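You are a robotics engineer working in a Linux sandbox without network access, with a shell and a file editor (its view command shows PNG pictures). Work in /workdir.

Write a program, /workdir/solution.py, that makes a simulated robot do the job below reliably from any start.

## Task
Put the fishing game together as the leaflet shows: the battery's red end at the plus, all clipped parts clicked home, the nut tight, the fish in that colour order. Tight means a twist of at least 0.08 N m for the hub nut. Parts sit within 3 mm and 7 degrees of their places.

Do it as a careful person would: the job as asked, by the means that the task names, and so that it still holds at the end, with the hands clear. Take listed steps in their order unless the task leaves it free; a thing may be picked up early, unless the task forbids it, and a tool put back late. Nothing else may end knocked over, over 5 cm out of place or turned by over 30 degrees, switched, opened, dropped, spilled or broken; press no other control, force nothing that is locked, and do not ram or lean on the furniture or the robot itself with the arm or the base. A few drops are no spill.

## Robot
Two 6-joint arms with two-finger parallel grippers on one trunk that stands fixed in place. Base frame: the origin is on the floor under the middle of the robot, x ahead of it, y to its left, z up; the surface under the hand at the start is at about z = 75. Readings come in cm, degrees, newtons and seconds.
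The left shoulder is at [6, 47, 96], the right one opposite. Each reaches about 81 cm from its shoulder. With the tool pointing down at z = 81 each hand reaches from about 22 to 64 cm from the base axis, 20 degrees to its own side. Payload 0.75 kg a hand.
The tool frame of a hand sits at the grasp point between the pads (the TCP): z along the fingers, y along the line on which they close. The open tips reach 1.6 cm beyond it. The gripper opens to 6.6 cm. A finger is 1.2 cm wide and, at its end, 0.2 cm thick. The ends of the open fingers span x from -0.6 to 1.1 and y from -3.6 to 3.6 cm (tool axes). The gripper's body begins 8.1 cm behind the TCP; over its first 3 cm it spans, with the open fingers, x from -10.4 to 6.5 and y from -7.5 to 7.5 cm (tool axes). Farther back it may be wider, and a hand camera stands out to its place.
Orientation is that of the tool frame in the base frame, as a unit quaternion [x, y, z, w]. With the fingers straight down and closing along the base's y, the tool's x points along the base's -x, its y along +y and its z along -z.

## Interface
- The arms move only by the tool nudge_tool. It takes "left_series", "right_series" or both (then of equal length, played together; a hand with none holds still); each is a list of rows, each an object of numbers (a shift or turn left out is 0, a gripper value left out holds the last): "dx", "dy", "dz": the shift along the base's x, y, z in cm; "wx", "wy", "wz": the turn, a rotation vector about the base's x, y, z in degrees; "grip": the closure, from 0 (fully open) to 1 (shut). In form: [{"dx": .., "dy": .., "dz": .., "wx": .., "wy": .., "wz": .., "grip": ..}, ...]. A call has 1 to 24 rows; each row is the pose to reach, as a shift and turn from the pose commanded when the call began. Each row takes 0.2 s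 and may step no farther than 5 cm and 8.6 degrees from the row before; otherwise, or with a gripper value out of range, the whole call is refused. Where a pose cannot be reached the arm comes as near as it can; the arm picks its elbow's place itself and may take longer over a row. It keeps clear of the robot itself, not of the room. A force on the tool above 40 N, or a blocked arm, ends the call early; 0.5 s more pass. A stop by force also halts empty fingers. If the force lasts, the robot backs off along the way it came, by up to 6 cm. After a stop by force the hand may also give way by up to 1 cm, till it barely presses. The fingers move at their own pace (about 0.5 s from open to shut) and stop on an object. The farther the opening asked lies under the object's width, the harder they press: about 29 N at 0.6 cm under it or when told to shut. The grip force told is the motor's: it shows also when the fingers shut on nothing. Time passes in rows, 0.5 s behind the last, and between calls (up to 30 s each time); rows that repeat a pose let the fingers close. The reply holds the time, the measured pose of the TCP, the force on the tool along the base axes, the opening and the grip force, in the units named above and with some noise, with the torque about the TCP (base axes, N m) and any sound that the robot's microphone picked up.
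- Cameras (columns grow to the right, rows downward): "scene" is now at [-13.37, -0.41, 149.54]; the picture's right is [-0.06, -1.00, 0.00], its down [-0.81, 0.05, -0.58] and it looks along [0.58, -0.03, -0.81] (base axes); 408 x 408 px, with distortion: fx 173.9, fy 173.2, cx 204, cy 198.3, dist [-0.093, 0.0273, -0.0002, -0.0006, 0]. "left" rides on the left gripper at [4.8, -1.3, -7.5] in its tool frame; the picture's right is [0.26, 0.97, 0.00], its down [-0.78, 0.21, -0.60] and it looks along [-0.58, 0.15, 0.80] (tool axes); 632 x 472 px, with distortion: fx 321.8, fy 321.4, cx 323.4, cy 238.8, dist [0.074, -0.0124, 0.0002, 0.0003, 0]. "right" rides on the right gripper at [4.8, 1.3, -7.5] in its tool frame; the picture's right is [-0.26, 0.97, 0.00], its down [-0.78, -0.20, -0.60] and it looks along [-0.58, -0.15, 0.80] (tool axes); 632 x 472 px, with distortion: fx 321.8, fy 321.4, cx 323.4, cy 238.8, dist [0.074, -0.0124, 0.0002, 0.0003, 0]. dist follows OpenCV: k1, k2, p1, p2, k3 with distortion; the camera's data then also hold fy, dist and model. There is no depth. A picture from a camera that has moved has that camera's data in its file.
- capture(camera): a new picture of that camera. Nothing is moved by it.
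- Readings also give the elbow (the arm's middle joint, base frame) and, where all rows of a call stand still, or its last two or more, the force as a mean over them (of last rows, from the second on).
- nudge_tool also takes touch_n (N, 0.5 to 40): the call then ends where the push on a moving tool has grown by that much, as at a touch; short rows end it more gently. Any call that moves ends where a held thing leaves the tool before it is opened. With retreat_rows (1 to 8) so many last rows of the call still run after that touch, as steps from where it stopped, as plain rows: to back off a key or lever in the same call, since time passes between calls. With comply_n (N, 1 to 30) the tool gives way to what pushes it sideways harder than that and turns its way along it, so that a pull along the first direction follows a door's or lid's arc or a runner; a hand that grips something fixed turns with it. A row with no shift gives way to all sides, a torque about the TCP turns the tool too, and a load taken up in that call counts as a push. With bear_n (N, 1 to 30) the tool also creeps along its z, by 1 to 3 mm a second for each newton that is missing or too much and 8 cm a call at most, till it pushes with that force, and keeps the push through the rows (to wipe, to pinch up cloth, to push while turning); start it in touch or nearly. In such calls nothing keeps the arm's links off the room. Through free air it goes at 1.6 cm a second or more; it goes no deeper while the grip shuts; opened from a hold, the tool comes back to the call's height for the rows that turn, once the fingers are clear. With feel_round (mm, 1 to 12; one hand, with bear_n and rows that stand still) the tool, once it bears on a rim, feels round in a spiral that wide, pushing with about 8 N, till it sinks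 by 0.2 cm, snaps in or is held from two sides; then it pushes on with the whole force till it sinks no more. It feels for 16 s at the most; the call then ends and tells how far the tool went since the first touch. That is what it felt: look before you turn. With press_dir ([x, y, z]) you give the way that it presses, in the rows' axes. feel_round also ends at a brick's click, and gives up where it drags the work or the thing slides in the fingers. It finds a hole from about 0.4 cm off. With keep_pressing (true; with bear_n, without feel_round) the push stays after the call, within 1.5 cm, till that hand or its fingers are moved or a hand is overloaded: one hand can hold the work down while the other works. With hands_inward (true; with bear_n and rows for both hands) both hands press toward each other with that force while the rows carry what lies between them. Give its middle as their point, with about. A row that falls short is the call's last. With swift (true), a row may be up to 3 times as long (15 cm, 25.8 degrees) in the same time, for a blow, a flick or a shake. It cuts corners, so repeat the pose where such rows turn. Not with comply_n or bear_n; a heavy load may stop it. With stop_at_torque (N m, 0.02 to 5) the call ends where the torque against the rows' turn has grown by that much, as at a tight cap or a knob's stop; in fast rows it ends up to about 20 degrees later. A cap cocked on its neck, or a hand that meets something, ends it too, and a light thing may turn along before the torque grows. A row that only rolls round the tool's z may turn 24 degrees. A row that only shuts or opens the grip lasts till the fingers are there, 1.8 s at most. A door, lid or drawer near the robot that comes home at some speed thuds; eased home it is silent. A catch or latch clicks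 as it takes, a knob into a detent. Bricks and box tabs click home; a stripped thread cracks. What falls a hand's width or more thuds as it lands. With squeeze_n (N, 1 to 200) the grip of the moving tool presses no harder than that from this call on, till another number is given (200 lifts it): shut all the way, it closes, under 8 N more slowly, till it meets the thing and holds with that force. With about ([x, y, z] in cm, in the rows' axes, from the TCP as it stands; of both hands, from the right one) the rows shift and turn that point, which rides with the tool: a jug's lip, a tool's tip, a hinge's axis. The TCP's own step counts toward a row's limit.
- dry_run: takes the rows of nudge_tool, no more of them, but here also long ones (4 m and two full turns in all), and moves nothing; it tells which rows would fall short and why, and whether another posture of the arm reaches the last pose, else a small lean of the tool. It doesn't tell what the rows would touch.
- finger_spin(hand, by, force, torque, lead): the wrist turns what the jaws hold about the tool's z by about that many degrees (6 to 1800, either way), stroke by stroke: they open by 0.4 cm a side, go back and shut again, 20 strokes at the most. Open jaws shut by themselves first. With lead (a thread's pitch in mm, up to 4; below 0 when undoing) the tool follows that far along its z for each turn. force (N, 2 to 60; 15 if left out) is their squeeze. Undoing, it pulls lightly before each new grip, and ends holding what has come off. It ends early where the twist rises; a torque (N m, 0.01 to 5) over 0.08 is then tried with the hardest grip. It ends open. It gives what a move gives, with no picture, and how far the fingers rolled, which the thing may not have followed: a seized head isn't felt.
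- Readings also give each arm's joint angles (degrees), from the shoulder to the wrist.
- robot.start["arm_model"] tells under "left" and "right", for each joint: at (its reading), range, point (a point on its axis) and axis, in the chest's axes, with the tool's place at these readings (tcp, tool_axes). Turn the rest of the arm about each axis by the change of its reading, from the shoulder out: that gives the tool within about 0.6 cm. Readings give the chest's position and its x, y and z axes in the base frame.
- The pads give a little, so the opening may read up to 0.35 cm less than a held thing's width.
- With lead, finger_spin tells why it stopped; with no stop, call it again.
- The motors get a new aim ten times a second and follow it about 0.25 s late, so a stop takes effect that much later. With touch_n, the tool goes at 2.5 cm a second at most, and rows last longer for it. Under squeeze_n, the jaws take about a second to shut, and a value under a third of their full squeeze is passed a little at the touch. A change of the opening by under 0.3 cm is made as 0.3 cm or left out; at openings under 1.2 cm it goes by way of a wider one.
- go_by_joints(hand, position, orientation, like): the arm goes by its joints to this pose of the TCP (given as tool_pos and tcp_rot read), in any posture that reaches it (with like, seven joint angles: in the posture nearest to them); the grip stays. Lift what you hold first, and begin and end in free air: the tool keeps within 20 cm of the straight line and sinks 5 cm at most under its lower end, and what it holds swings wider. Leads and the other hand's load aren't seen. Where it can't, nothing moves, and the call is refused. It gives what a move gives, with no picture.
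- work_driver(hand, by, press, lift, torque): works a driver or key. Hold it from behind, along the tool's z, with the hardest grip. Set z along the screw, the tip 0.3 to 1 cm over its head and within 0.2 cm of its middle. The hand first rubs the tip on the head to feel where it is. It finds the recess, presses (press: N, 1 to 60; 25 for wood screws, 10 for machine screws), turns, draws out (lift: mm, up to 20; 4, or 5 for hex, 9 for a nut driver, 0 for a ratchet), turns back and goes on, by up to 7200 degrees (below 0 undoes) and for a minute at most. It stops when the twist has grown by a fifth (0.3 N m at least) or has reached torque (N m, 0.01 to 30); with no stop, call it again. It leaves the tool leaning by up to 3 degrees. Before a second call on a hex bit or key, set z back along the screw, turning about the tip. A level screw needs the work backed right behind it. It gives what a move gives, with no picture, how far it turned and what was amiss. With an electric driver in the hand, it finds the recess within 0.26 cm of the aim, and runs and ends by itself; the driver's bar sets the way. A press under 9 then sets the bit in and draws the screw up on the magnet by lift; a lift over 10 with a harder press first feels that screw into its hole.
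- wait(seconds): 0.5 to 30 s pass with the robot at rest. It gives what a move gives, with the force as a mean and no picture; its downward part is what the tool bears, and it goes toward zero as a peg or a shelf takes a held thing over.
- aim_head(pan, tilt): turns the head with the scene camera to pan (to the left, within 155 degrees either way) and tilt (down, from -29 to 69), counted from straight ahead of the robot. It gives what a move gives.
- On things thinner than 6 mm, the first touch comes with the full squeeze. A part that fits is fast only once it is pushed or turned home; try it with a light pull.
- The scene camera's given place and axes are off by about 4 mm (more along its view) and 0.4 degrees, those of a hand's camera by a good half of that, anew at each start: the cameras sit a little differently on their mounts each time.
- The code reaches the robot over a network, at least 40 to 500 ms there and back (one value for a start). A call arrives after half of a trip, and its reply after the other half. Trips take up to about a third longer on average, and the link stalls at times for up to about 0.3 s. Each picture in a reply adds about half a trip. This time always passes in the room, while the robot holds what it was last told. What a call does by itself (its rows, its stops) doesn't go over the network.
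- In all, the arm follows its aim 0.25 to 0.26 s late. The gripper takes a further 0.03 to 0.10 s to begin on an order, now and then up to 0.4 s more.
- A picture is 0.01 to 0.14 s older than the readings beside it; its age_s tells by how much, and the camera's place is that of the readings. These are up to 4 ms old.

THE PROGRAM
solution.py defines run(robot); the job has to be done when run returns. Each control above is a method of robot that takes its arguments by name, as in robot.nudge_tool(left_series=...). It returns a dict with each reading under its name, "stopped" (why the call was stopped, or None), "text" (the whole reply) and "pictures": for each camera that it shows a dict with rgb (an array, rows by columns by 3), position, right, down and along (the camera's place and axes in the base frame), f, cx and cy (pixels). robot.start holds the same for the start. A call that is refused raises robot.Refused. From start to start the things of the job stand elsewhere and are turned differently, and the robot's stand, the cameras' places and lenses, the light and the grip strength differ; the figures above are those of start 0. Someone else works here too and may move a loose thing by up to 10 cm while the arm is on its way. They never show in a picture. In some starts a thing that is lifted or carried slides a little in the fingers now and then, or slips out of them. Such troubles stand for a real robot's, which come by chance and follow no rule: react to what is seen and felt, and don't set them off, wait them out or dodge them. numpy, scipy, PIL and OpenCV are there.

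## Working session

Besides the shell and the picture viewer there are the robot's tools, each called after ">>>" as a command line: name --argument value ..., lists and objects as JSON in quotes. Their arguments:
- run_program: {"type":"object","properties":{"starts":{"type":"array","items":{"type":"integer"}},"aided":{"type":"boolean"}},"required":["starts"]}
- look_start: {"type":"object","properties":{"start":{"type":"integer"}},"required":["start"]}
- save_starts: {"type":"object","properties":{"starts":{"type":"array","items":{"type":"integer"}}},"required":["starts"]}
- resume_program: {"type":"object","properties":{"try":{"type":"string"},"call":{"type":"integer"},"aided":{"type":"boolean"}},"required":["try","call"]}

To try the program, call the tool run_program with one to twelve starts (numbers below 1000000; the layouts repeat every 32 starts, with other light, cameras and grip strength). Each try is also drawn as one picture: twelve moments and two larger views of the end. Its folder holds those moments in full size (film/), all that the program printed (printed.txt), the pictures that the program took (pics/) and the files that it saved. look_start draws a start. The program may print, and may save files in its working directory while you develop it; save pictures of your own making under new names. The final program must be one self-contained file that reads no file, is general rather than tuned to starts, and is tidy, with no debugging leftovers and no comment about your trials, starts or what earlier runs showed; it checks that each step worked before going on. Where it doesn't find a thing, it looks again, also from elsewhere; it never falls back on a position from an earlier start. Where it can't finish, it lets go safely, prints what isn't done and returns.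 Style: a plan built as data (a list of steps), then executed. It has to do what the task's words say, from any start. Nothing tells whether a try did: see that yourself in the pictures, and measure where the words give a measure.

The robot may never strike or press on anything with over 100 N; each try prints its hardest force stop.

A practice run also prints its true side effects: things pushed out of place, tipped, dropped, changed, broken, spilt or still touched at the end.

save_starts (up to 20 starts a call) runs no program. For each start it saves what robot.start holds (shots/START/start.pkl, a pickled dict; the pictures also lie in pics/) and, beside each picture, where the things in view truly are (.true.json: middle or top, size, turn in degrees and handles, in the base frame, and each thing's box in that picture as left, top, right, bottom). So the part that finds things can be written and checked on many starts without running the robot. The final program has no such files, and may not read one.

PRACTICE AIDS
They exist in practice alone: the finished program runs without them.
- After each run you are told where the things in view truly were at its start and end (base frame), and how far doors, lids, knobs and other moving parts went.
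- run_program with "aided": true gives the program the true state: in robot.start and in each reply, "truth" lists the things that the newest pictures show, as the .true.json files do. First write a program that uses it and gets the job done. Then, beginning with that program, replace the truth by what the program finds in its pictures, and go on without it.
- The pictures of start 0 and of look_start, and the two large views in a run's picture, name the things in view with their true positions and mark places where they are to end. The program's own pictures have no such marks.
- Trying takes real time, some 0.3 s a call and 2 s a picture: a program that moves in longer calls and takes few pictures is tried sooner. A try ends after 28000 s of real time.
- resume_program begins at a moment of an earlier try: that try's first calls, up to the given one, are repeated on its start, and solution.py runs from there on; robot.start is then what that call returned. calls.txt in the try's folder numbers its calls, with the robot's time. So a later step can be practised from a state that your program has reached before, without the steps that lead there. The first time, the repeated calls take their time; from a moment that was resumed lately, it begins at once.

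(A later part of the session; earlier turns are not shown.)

```bash
cd /workdir && ls && wc -l src/*.py
```

```text
__pycache__
al.py
an1.py
an2.py
an3.py
an4.py
ba.py
build.py
cache.py
calls.py
chain.py
dev.py
dev_run.py
e1.py
e2.py
e3.py
e4.py
ed.py
ex.py
final.py
fitk.py
kba.py
kin.py
lay.py
lib.py
meas.py
mont.py
nutlog.py
ortho.py
pics
rec.py
replay.py
runs
shots
sm.py
snap.py
solution.py
src
src_bak_034
st1.py
start0
t1.py
t10.py
t11.py
t12.py
t13.py
t14.py
t15.py
t16.py
t17.py
t18.py
t19.py
t2.py
t20.py
t21.py
t22.py
t23.py
t24.py
t25.py
t26.py
t27.py
t28.py
t29.py
t3.py
t30.py
t31.py
t32.py
t33.py
t34.py
t35.py
t36.py
t37.py
t38.py
t39.py
t4.py
t40.py
t41.py
t42.py
t43.py
t44.py
t45.py
t5.py
t6.py
t7.py
t8.py
t9.py
tools.py
v
vw.py
wrapper.py
   199 src/a_geometry.py
   146 src/b_shapes.py
   159 src/c_vision.py
   402 src/d_arm.py
   187 src/e_parts.py
   168 src/ef_finding.py
   177 src/f_bench.py
   526 src/g_job.py
  1964 total
```

```bash
cd /workdir && cat src/g_job.py
```

```text
# ---------------------------------------------------------------- taking and carrying

FIXTURE = Shape(BASE.solids + FITTINGS.solids, spacing=.2)
FINGERTIPS = np.array([.35, 0, 1.6])
# How far a held part may be from where it is thought to be (in tool axes), sitting firm or having slid.
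SITTING = ((leeway([.15, .04, .06], [2, 5, 2]), (16, 8, 4, 3)), (leeway([.4, .06, .5], [4, 20, 4]), (30, 16, 8, 4, 3)))


class Hands(Bench):
    """Taking parts, looking at them and setting them down."""
    last_grips, failed_grips = (), ()

    def refit(self, part, views, spread):
        """Fit a part anew where it is thought to be, or a little way off."""
        shape, others = part.kind.shape, self.around(part)
        near, far = (fit_pose(shape, part.where, views, spread, reaches, others)
                     for reaches in ((14, 7, 4, 3), (36, 16, 7, 4, 3)))
        fit = far if far.score > near.score + .06 else near
        share = fill(shape, fit.where, views, others)
        print('  refit', part.kind.name, round(near.score, 2), round(far.score, 2), round(share, 2), (fit.where - part.where)[:3, 3].round(2), fit.where[:3, 3].round(2), round(part.kind.unlikeness(fit.where, part.where) / DEG), DEBUG('refit', views[0], [(shape, fit.where)], part), file=LOG)
        if fit.score < .22 or fit.score * (share + .4) < .2:
            raise Trouble(f'the {part.kind.name} is not where it should be')
        part.where = fit.where

    def take(self, part, leg):
        """Grip the part and lift it."""
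        arm, out, planned = leg.arm, way_out(leg.tool), part.where
        self.make_way(arm)
        terrain = self.terrain(part)
        play = next((p for p in (1, .7) if terrain.hand_room(leg.tool, opened(leg.width, p), 1) > TIP_ROOM), .4)
        arm.travel(arm.angles_for(shifted(leg.tool, 4 * out)), self.terrain(), opening=opened(leg.width, play))
        upright = part.kind.round and abs(planned[2, 2]) > .99
        self.refit(part, [arm.picture()], leeway([.4, .4, .04], [1, 1, .1 if upright else 6]))
        tool = part.where @ inverse(planned) @ leg.tool
        arm.glide(shifted(tool, 2 * out))
        arm.inch(tool, PAD, out, free=False)
        for _ in range(2):
            if norm(arm.miss(tool, PAD) * [1, 1, 1.3]) > .27:
                print('  off part', arm.miss(tool, PAD).round(2), arm.reply[arm.name + '_force'], file=LOG)
                arm.inch(shifted(tool, .6 * out), PAD, out)
                arm.inch(tool, PAD, out, free=False)
        if arm.miss(tool, PAD) @ out < -.5:
            raise Trouble(f'the fingers do not get down round the {part.kind.name}')
        arm.grip(0, squeeze_n=200)
        print('  at part', arm.miss(tool, PAD).round(2), 'width', arm.opening, file=LOG)
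        if not .7 * leg.width < arm.opening < leg.width + .45:
            arm.grip(opened(leg.width, play))
            raise Trouble(f'the fingers have not got the {part.kind.name}')
        arm.held = inverse(arm.tool) @ part.where
        arm.held[1, 3] -= (arm.held @ inverse(part.where) @ tool @ np.r_[PAD, 1])[1]
        arm.load, arm.width, arm.source = part, leg.width, part.where
        arm.glide(shifted(arm.tool, 2.5 * out))

    def inspect(self, arm):
        """Look where the base is and how the part sits in the hand."""
        view, part = arm.picture(), arm.load
        part.where = arm.tool @ arm.held
        base = fit_pose(FIXTURE, np.eye(4), [view], leeway([.15, .15, .01], [.02, .02, .3]), (12, 6, 3),
                        [other.body for other in self.parts if norm(other.place[:2]) < 16], 500)
        if base.score > .35 and norm(part.place[:2]) < 14:
            for each in self.arms:
                each.follow_base(base.where)
            arm.place(view)
        shape, tool, others = part.kind.shape, arm.tool, self.around(part)
        axes = np.kron(np.eye(2), tool[:3, :3])
        firm, slid = (fit_pose(shape, tool @ arm.held, [view], axes @ spread @ axes.T, reaches, others)
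                      for spread, reaches in SITTING)
        fit = slid if slid.score > firm.score + .06 else firm
        print('  in hand', round(firm.score, 2), round(slid.score, 2), (gap(inverse(tool) @ fit.where @ inverse(arm.held) @ pose(PAD), pose(PAD)) / [1, 1, 1, DEG, DEG, DEG]).round(2), 'base', round(base.score, 2), (carry(base.where, part.place[None])[0] - part.place)[:2].round(2), fit.where[:3, 3].round(2), DEBUG('in hand', view, [(shape, fit.where), (FIXTURE, np.eye(4))], part), file=LOG)
        if fit.score < .2:
            raise Trouble(f'the {part.kind.name} has turned in the fingers')
        part.where, arm.held = fit.where, inverse(tool) @ fit.where
        return view

    def aligned(self, arm, tool, goal):
        """The tool pose near this one that puts the held part at the goal."""
        where = tool @ arm.held
        twist = swing(where[:3, 2], goal[:3, 2]) if arm.load.kind.round else turn_vector(goal[:3, :3] @ where[:3, :3].T)
        return pose(goal[:3, 3], turn(twist) @ where[:3, :3]) @ inverse(arm.held)

    def holding(self, arm, goal, terrain):
        """The cost of having the held part at a pose, and the tool pose for it."""
        grip = Grips(inverse(arm.held)[None], np.array([arm.width]), 0)
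        costs, tools = holds([arm], arm.load.kind, grip, goal, terrain, .25, -.25)
        return costs[0], tools[0]

    def bring(self, arm, goal, height):
        """Carry the part to this height over its goal. Returns the tool pose that would put it there."""
        terrain = self.terrain(arm.load)
        cost, tool = self.holding(arm, goal, terrain)
        if np.isinf(cost):
            raise Trouble(f'the {arm.load.kind.name} sits badly in the fingers')
        arm.travel(arm.angles_for(shifted(tool, height * Z)), terrain, carry(arm.held, arm.load.kind.points))
        return tool

    def let_go(self, arm):
        arm.relax()
        part, arm.load = arm.load, None
        part.where = arm.tool @ arm.held
        arm.grip(opened(arm.width, .3))
        arm.glide(shifted(arm.tool, 4 * way_out(arm.tool)))

    def set_down(self, arm, stop):
        part, tool = arm.load, self.bring(arm, stop, 2.3)
        self.inspect(arm)
        tool = self.aligned(arm, tool, stop)
        arm.glide(shifted(tool, .8 * Z))
        arm.inch(shifted(tool, -.15 * Z), arm.held[:3, 3], free=False)
        self.let_go(arm)
        part.where = pose(np.r_[part.place[:2], stop[2, 3]], stop[:3, :3])
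        self.refit(part, [arm.picture()], leeway([.4, .4, .04], [3, 3, 6]))

    def fetch(self, part, goal, clearing=True):
        """Take the part in a grip that suits its goal, setting it down on the way if need be."""
        for _ in range(6):
            leg = choose_leg(self.arms, part, goal, self.terrain(part), self.failed_grips)
            if leg:
                self.last_grips = leg.grip,
                self.take(part, leg)
                if leg.stop is None:
                    return leg.arm
                self.set_down(leg.arm, leg.stop)
            elif not (clearing and self.make_room(part, goal)):
                break
        raise Trouble(f'no grip gets the {part.kind.name} to its place')

    def make_room(self, part, goal):
        """Move a loose part aside that keeps the fingers from this one. False if there is none."""
        for other in sorted(self.parts, key=lambda other: other.kind.span):
            if other is part or other.placed or norm(other.place - part.place) > 6 + other.kind.span:
                continue
            kind, terrain = other.kind, self.terrain(other)
            stops = [stop for stop in stopovers(kind, terrain)
                     if terrain.height(stop[:3, 3]) < BAY_FLOOR and norm(stop[:3, 3] - part.place) > 7 + kind.span]
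            if stops and choose_leg(self.arms, part, goal, self.terrain(part, other)):
                stop = min(stops, key=lambda stop: self.effort(other, stop) + 4 * kind.unlikeness(stop, other.where))
                self.set_down(self.fetch(other, stop, False), stop)
                return True
        return False

    def effort(self, part, where):
        """The cost of the handiest grip on the part at a pose."""
        return holds(self.arms, part.kind, part.kind.grips, where, self.terrain(part), .4)[0].min()

    def unload(self, arm):
        """Empty the hand after a trouble and lift it clear. True if the part that it held is at a known place."""
        part, known = arm.load, False
        try:
            if part:
                arm.grip(0)
                if part.clicked or arm.opening < .5 * arm.width:
                    self.let_go(arm)
                else:
                    arm.glide(shifted(arm.tool, 3 * Z))
                    terrain = self.terrain(part)
                    stops = list(stopovers(part.kind, terrain)) or [arm.source]
                    self.set_down(arm, min(stops, key=lambda stop: self.holding(arm, stop, terrain)[0]))
                    known = True
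        except Trouble as trouble:
            print(f'{trouble}; putting it down as it is')
            if arm.load:
                self.put_down_anyhow(arm)
        arm.glide(arm.tool_at(arm.raised(arm.angles, 4)))
        return known

    def put_down_anyhow(self, arm):
        """Lower a part whose seat in the hand is not known onto a free place, till it touches, and open."""
        terrain = self.terrain(arm.load)
        spots = [stop[:3, 3] for stop in stopovers(arm.load.kind, terrain)]
        if spots:
            spot = min(spots, key=lambda spot: norm(spot - arm.tool[:3, 3]) + norm(spot - arm.frame[:3, 3]))
            spot = np.r_[spot[:2], terrain.height(spot)]
            rotation = tool_rotation(arm.bearing(spot), -15 * DEG)
            tool = pose(spot + .8 * Z - rotation @ PAD, rotation)
            arm.travel(arm.angles_for(shifted(tool, 5 * Z)), terrain, carry(arm.held, arm.load.kind.points))
            arm.glide(tool, .3, touch_n=8)
        self.let_go(arm)


# ---------------------------------------------------------------- putting together

OFFSETS = np.stack(np.meshgrid(*[np.arange(-.5, .51, .025)] * 2, [0], indexing='ij'), -1)[:, :, 0]
CLIP_FORCES = 13, 21, 28
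# The nut: degrees for each row of a stroke and for its whole thread, its lead for each degree, and a tight one's twist.
NUT_ROW, NUT_TRAVEL, NUT_LEAD, NUT_TWIST = 6, 2160, .1 / 360, .1
STEERING = 3 * DEG


class Job(Hands):
    """The actions of the plan."""
    thread_left = NUT_TRAVEL

    def placed(self, name):
        return next(part for part in self.parts if part.placed and part.kind.name == name)

    def fish(self):
        return [part for part in self.parts if part.placed and part.placed.turning]

    def goal_of(self, step, steering=0):
        """Where the step's part belongs. The fish's places turn with the turntable; steering turns them back."""
        if not step.turning:
            return step.goal
        yaw = turn_vector(self.placed('turntable').where[:3, :3])[2]
        return spun(step.goal, Z * (yaw - np.clip(yaw, -steering, steering)), SPINDLE)

    def choose(self, step, attempt):
        """A part for the step: one that is on the game already, or else the loose ones in turn, the handiest first."""
        kind, goal = KINDS[step.part], self.goal_of(step)
        if not any(part.kind is kind and not part.placed for part in self.parts):
            self.take_stock([kind])
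        loose = [part for part in self.parts if part.kind is kind and not part.placed]
        if not loose:
            raise Lost(f'no {kind.name} is to be found')
        nearest = min(loose, key=lambda part: norm(part.place - goal[:3, 3]))
        if len(loose) == 1 or norm(nearest.place - goal[:3, 3]) < 5:
            return nearest
        loose.sort(key=lambda part: (part.place[2] < 4.6,
                                     self.effort(part, part.where) + kind.unlikeness(part.where, goal)))
        return loose[attempt // 2 % len(loose)]

    def feel_in(self, arm, step, tool, offset):
        """Lower the held part onto the rim of its opening and rub it along till it sinks. Returns the places tried."""
        middle = arm.held[:3, 3]
        outward = heading(np.array(arm.bearing(tool[:3, 3])))
        arm.approach(shifted(tool, offset - .04 * outward + (step.rim + .3) * Z), middle)
        arm.inch(shifted(tool, offset - .04 * outward + (step.rim - .5) * Z), middle, free=False)
        tried = [-arm.miss(tool, middle)]
        if tried[0][2] > step.inside and arm.reply[arm.name + '_force'][2] < 4.5:
            arm.send([arm.aim + 3 * arm.bend(arm.angles, middle)])
            tried.append(-arm.miss(tool, middle))
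        way = -np.sign((tried[-1] - offset) @ outward)
        for _ in range(7):
            if tried[-1][2] < step.inside:
                break
            if way * (tried[-1] - offset) @ outward > .13:
                if np.ptp(np.array(tried) @ outward) > .3:
                    break
                way = -way
            arm.rub(.14 * way * outward, middle)
            tried.append(-arm.miss(tool, middle))
        print('  TAP', offset[:2].round(2), 'rim', step.rim, ' '.join(f'({t @ outward:.2f} {np.cross(outward, t)[2]:.2f} {t[2]:.2f})' for t in tried), arm.reply[arm.name + '_force'], file=LOG)
        return tried

    def sink(self, arm, step, tool):
        """Lower a part that has entered its opening, and keep it away from the neighbour that it might land on."""
        middle = arm.held[:3, 3]
        arm.inch(shifted(tool, step.aside), middle, free=False)
        for _ in range(4 * any(step.aside)):
            print('  SINK', -arm.miss(tool, middle).round(2), file=LOG)
            if -arm.miss(tool, middle)[2] > .4:
                arm.rub(step.aside, middle)

    def push(self, arm, step, tool, forces):
        """Push the held part down, harder each time, till it clicks. One that can slide in its clips is led back."""
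        part, middle = arm.load, arm.held[:3, 3]
        for force in forces:
            if not part.clicked:
                offset = -arm.miss(tool, middle) * [1, 1, 0]
                arm.press(shifted(tool, offset - 1.5 * step.slides * (offset @ step.slides)), force, middle)
                print('  PRESS', force, -arm.miss(tool, middle).round(2), part.clicked, arm.reply[arm.name + '_force'], file=LOG)
        arm.relax()
        offset = -arm.miss(tool, middle)
        return part.clicked or (offset[2] < (.3 if step.rim > .5 else .15) and abs(offset @ step.slides) < .2)

    def insert(self, arm, step, forces):
        """Feel the held part into its opening and push it home."""
        part, pushes = arm.load, 0
        tool = self.bring(arm, self.goal_of(step), step.rim + 1.8)
        chances = np.exp(-.5 * (norm(OFFSETS) / .06) ** 2) + .04 * np.exp(-.5 * (norm(OFFSETS) / .18) ** 2)
        for _ in range(8):
            view = self.inspect(arm)
            if step.turning:
                self.follow_turntable([view])
            tool = self.aligned(arm, tool, self.goal_of(step))
            offset = OFFSETS.reshape(-1, 3)[cv2.GaussianBlur(chances, (0, 0), 2).argmax()]
            tried = self.feel_in(arm, step, tool, offset)
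            if tried[-1][2] < step.inside or part.clicked:
                pushes += 1
                if step.rim > 1:
                    self.sink(arm, step, self.aligned(arm, tool, self.goal_of(step, STEERING)))
                if self.push(arm, step, tool, forces):
                    return
            for spot in tried:
                chances *= 1 - .6 * np.exp(-(norm((OFFSETS - spot) * [1, 1, 0]) / .08) ** 4)
            arm.glide(shifted(tool, (step.rim + 1.7) * Z))
            if pushes == 3:
                break
        raise Trouble(f'the {part.kind.name} does not go in')

    def thumb(self, part):
        """Push a part that sits in its clips home with the shut fingers."""
        point = carry(part.where @ part.kind.grips.tools[0], PAD[None])[0]
        point[2] = Terrain([part.body]).height(point, 1)
        yaws, leans = np.meshgrid(np.arange(0, 360, 15) * DEG, np.arange(0, 46, 15) * DEG)
        rotations = tool_rotation(yaws.ravel(), leans.ravel())
        tools = pose(point - rotations @ FINGERTIPS, rotations)
        costs = np.array([strain(arm, tools) for arm in self.arms]) + (angle_between(tools[:, :3, 2], -Z) / .3) ** 2
        costs[:, self.terrain(part).hand_room(tools, 0) < 0] = np.inf
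        which, best = np.unravel_index(costs.argmin(), costs.shape)
        arm, tool = self.arms[which], tools[best]
        self.make_way(arm)
        arm.travel(arm.angles_for(shifted(tool, 3 * Z)), self.terrain(), opening=0)
        arm.approach(shifted(tool, .3 * Z), FINGERTIPS)
        for force in CLIP_FORCES:
            if not part.clicked:
                arm.press(shifted(tool, -.1 * Z), force, FINGERTIPS)
                print('  THUMB', force, -arm.miss(tool, FINGERTIPS).round(2), part.clicked, arm.reply[arm.name + '_force'], file=LOG)
        arm.relax()
        arm.glide(shifted(arm.tool, 4 * Z), opening=4)

    def sits(self, part, step):
        """Whether the part is at its place. A fish's place may have turned a little farther than is known."""
        goal = self.goal_of(step)
        if step.turning:
            angle = swing((goal[:3, 3] - SPINDLE) * [1, 1, 0], (part.place - SPINDLE) * [1, 1, 0])
            goal = spun(goal, angle.clip(-12 * DEG, 12 * DEG), SPINDLE)
        return norm(part.place - goal[:3, 3]) < .3 and part.kind.unlikeness(part.where, goal) < 7 * DEG

    def confirm(self, part, step, views):
        """See that the part is at its place."""
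        part.where = self.goal_of(step)
        self.refit(part, views, leeway([.3, .3, .1], [2, 2, 5]))
        if not self.sits(part, step):
            raise Trouble(f'the {part.kind.name} does not sit at its place')

    def clip_in(self, step, part):
        """Push a part into its clips till it clicks."""
        if not part.clicked:
            arm = self.fetch(part, step.goal)
            self.insert(arm, step, CLIP_FORCES)
            self.let_go(arm)
        if not part.clicked:
            self.confirm(part, step, [arm.picture()])
            self.thumb(part)
        if not part.clicked:
            raise Trouble(f'the {part.kind.name} has not clicked home')
        part.where = step.goal
        DEBUG('clipped', self, part)

    def set_in(self, step, part):
        """Put a part onto the spindle or into its hole, where it rests by its weight."""
        if not self.sits(part, step):
            arm = self.fetch(part, self.goal_of(step))
            self.insert(arm, step, [] if step.turning else [4])
            self.let_go(arm)
            views = [arm.picture()]
            if step.turning:
                self.follow_turntable(views)
            self.confirm(part, step, views)

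    def follow_turntable(self, views, twins=ITSELF):
        """Fit the turntable anew: it may have turned on its spindle."""
        part = self.placed('turntable')
        fit = max((fit_pose(TURNTABLE, part.where @ twin, views, leeway([.06, .06, .02], [.1, .1, 3]), (12, 6, 3),
                            self.around(part)) for twin in twins), key=lambda fit: fit.score)
        print('  turntable', round(fit.score, 2), fit.where[:3, 3].round(2), round(np.arctan2(fit.where[1, 0], fit.where[0, 0]) / DEG, 1), file=LOG)
        if fit.score > .22:
            part.where = fit.where if len(twins) == 1 else part.kind.plain(fit.where)
            for fish in self.fish():
                fish.where = self.goal_of(fish.placed)

    def stroke(self, nut):
        """The arm that can turn the nut farthest in one grip, its tool poses clockwise, and where it holds the nut."""
        terrain, best = self.terrain(nut), (0, None)
        for arm, lean in itertools.product(self.arms, (0, 15, -15, 25, -25, 35, -35, 45, -45)):
            rotations = tool_rotation(np.arange(720, 0, -NUT_ROW) * DEG, lean * DEG)
            point = PAD * [lean != 0, 1, 1]
            tools = pose(nut.place + .3 * Z - rotations @ point, rotations)
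            jumps = abs(np.diff(arm.angles_for(tools), axis=0)).max(1) > .3
            free = (strain(arm, tools) < 1.2) & (terrain.hand_room(tools, 4, 1) > .3)
            breaks = np.flatnonzero(np.r_[True, ~free[1:] | ~free[:-1] | jumps, True])
            first = np.diff(breaks).argmax()
            span = NUT_ROW * (breaks[first + 1] - breaks[first] - 1)
            if span > 40 and span / (50 + abs(lean)) > best[0]:
                best = span / (50 + abs(lean)), (arm, tools[breaks[first]:breaks[first + 1]], point)
        if best[1] is None:
            raise Lost('no arm can turn the nut')
        print('  stroke', best[1][0].name, len(best[1][1]) * 6 - 6, 'tilt', round(angle_between(best[1][1][0][:3, 2], -Z) / DEG), file=LOG)
        return best[1]

    def grip_nut(self, arm, tool, point, squeeze):
        """Bring a point of the open hand to the nut and shut the fingers on it."""
        for _ in range(3):
            for _ in range(3):
                if norm(arm.miss(tool, point) * [1, 1, .5]) > .12:
                    arm.inch(tool, point)
            arm.grip(0, squeeze_n=squeeze)
            print('  grip', arm.miss(tool, point).round(2), arm.opening, arm.reply[arm.name + '_grasp_force'], end='', file=LOG)
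            if 2.1 < arm.opening < 2.9:
                return
            print(' MISSED', file=LOG)
            arm.grip(4)
            arm.anchor()
            tool = shifted(tool, -.2 * Z)
        raise Trouble('the fingers have not got the nut')

    def tighten(self, step, nut):
        """Run the nut down stroke by stroke, till it holds against the fingers in a fresh grip too."""
        nut.where = shifted(step.goal, NUT_LEAD * max(self.thread_left, 0) * Z)
        arm, stroke, point = self.stroke(nut)
        self.make_way(arm)
        arm.travel(arm.angles_for(shifted(stroke[0], 2.5 * Z)), self.terrain(), opening=4)
        arm.follow(arm.angles_for(shifted(stroke[:8], 2.5 * Z)))
        at, turned, resisted, friction = 0, 0, 0, arm.twist()
        print(' friction', friction, file=LOG)
        for _ in range(70):
            tools = shifted(stroke, (step.goal[2, 3] + NUT_LEAD * max(self.thread_left, 0) - nut.place[2]) * Z)
            if at > len(tools) - 5:
                arm.follow(arm.angles_for(shifted(tools[at::-1], .6 * Z)))
                at = 0
            elif at == 0:
                arm.glide(shifted(tools[0], .6 * Z))
            self.grip_nut(arm, tools[at], point, 22 if resisted else 16)
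            rows = 4 if resisted else min(max((self.thread_left - 150) // NUT_ROW, 7), len(tools) - 1 - at)
            descent = np.outer(np.arange(rows), -NUT_ROW * NUT_LEAD * Z)
            path = arm.angles_for(shifted(tools[at + 1:at + rows + 1], descent))
            push = 3 * (turned < 360) * np.array([arm.bend(angles, point) for angles in path])
            arrived = arm.follow(path, free=False, extra=push, **({} if resisted else {'stop_at_torque': .13}))
            rows = norm(gap(tools[at:at + rows + 1], arm.tool)[:, 3:]).argmin()
            at, turned, self.thread_left = at + rows, turned + NUT_ROW * rows, self.thread_left - NUT_ROW * rows
            twist = arm.twist() - friction
            resisted = resisted + 1 if twist > NUT_TWIST or not (arrived or resisted) else 0
            print('  turned', turned, arm.miss(tools[at], point).round(2), arm.opening, 'twist', round(twist, 2), resisted, arm.reply[arm.name + '_force'], arm.reply['time'], arm.reply.get('heard', ''), file=LOG)
            arm.grip(4)
            tight = resisted == (2 if self.thread_left < 100 else 4)
            if tight or turned > NUT_TRAVEL + 720:
                break
        if not tight:
            self.thread_left = NUT_TRAVEL
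            raise Trouble('the nut does not get tight')
        arm.glide(shifted(arm.tool, 4 * Z))
        self.confirm(nut, step, [arm.picture()])
        self.follow_turntable(self.look_round(nut.place - 2 * Z, 22), KINDS['turntable'].marks.twins)

    def carry_out(self, step):
        """Do one step; after a trouble, empty the hands, look for the part anew and try again."""
        self.failed_grips = ()
        for attempt in range(7):
            self.last_grips = ()
            part = self.placed(step.part) if step.action is Job.tighten else self.choose(step, attempt)
            for arm in self.arms:
                arm.work = part
            print('=====', step.part, attempt, self.arms[0].reply['time'], self.arms[1].reply['time'], file=LOG)
            try:
                step.action(self, step, part)
                part.placed = part.placed or step
                return
            except Lost:
                raise
            except Trouble as trouble:
                print(f'{trouble}; trying again')
                print('TROUBLE', trouble, file=LOG)
                self.failed_grips += self.last_grips
                known = [self.unload(arm) for arm in self.arms if abs(arm.angles - PARKED).max() > 3 * DEG]
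                if not any(known) and not part.clicked and not part.placed:
                    self.parts.remove(part)
                    self.take_stock([part.kind], part.place)
        raise Lost(f'the {step.part} could not be fitted')

    def review(self):
        """Look over the finished game. Returns the steps of the parts that are no longer seen at their places."""
        views = self.look_round(SPINDLE + 6 * Z, 24)
        self.follow_turntable(views)
        undone = []
        for part in self.fish():
            try:
                self.confirm(part, part.placed, views)
            except Trouble as trouble:
                print(f'{trouble}; looking for it')
                print('TROUBLE review', trouble, file=LOG)
                undone.append(part.placed)
                self.parts.remove(part)
        if undone:
            self.take_stock(self.missing(), SPINDLE)
        return undone

    def withdraw(self):
        for arm in self.arms:
            try:
                if arm.load:
                    self.unload(arm)
                self.park(arm)
            except Trouble as trouble:
                print(trouble)


# ---------------------------------------------------------------- the plan

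# rim: how far above its goal a part first meets its opening. inside: the height under which it has entered it.
# turning: the goal turns with the turntable. aside: the shift that keeps the part off its neighbour on the way down.
# slides: the direction in which its clips leave it free.
Step = namedtuple('Step', 'action part goal rim inside turning aside slides', defaults=(0, 0, False, 0 * Y, 0 * Y))
PLAN = [
    Step(Job.clip_in, 'battery', pose((0, -11, 2.98), turn(90 * DEG * Y)), .1, .5),
    Step(Job.clip_in, 'motor', pose((0, -6.8, 3.38)), .33, .29),
    Step(Job.clip_in, 'cog', pose((0, -5.36, 4.42)), .9, .68),
    Step(Job.clip_in, 'housing', pose((0, -8.82, 4.42)), .1, .5),
    Step(Job.set_in, 'turntable', pose(SPINDLE + 4.95 * Z), 4.05, 3.83, aside=.12 * Y),
    Step(Job.set_in, 'nut', pose(SPINDLE + 7.7 * Z), .6, .38),
    Step(Job.tighten, 'nut', pose(SPINDLE + 7.1 * Z)),
    *[Step(Job.set_in, f'{colour} fish', pose(SPINDLE + hole + 5.6 * Z), 1.2, .98, turning=True)
      for hole, colour in zip(POND_HOLES, ('red', 'yellow', 'white') * 3)],
    *[Step(Job.clip_in, 'rod', pose((x, -1, 4.6), turn(-90 * DEG * X)), .1, .5, slides=Y) for x in (9.2, -9.2)],
]


def run(robot):
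    job, left = None, list(PLAN)
    try:
        job = Job(robot, [KINDS[step.part] for step in PLAN if step.action is not Job.tighten])
        job.take_stock(job.wanted)
        for _ in range(3):
            while left:
                job.carry_out(left[0])
                left.pop(0)
            left = job.review()
            if not left:
                return print('The fishing game is put together.')
        raise Lost('some parts are not seen at their places')
    except Exception as trouble:
        DEBUG('stopped', trouble)
        print(f'Stopped: {trouble}. Not done:', ', '.join(f'{step.part} ({step.action.__name__})' for step in left))
    finally:
        if job:
            job.withdraw()
        DEBUG('end', job)
```

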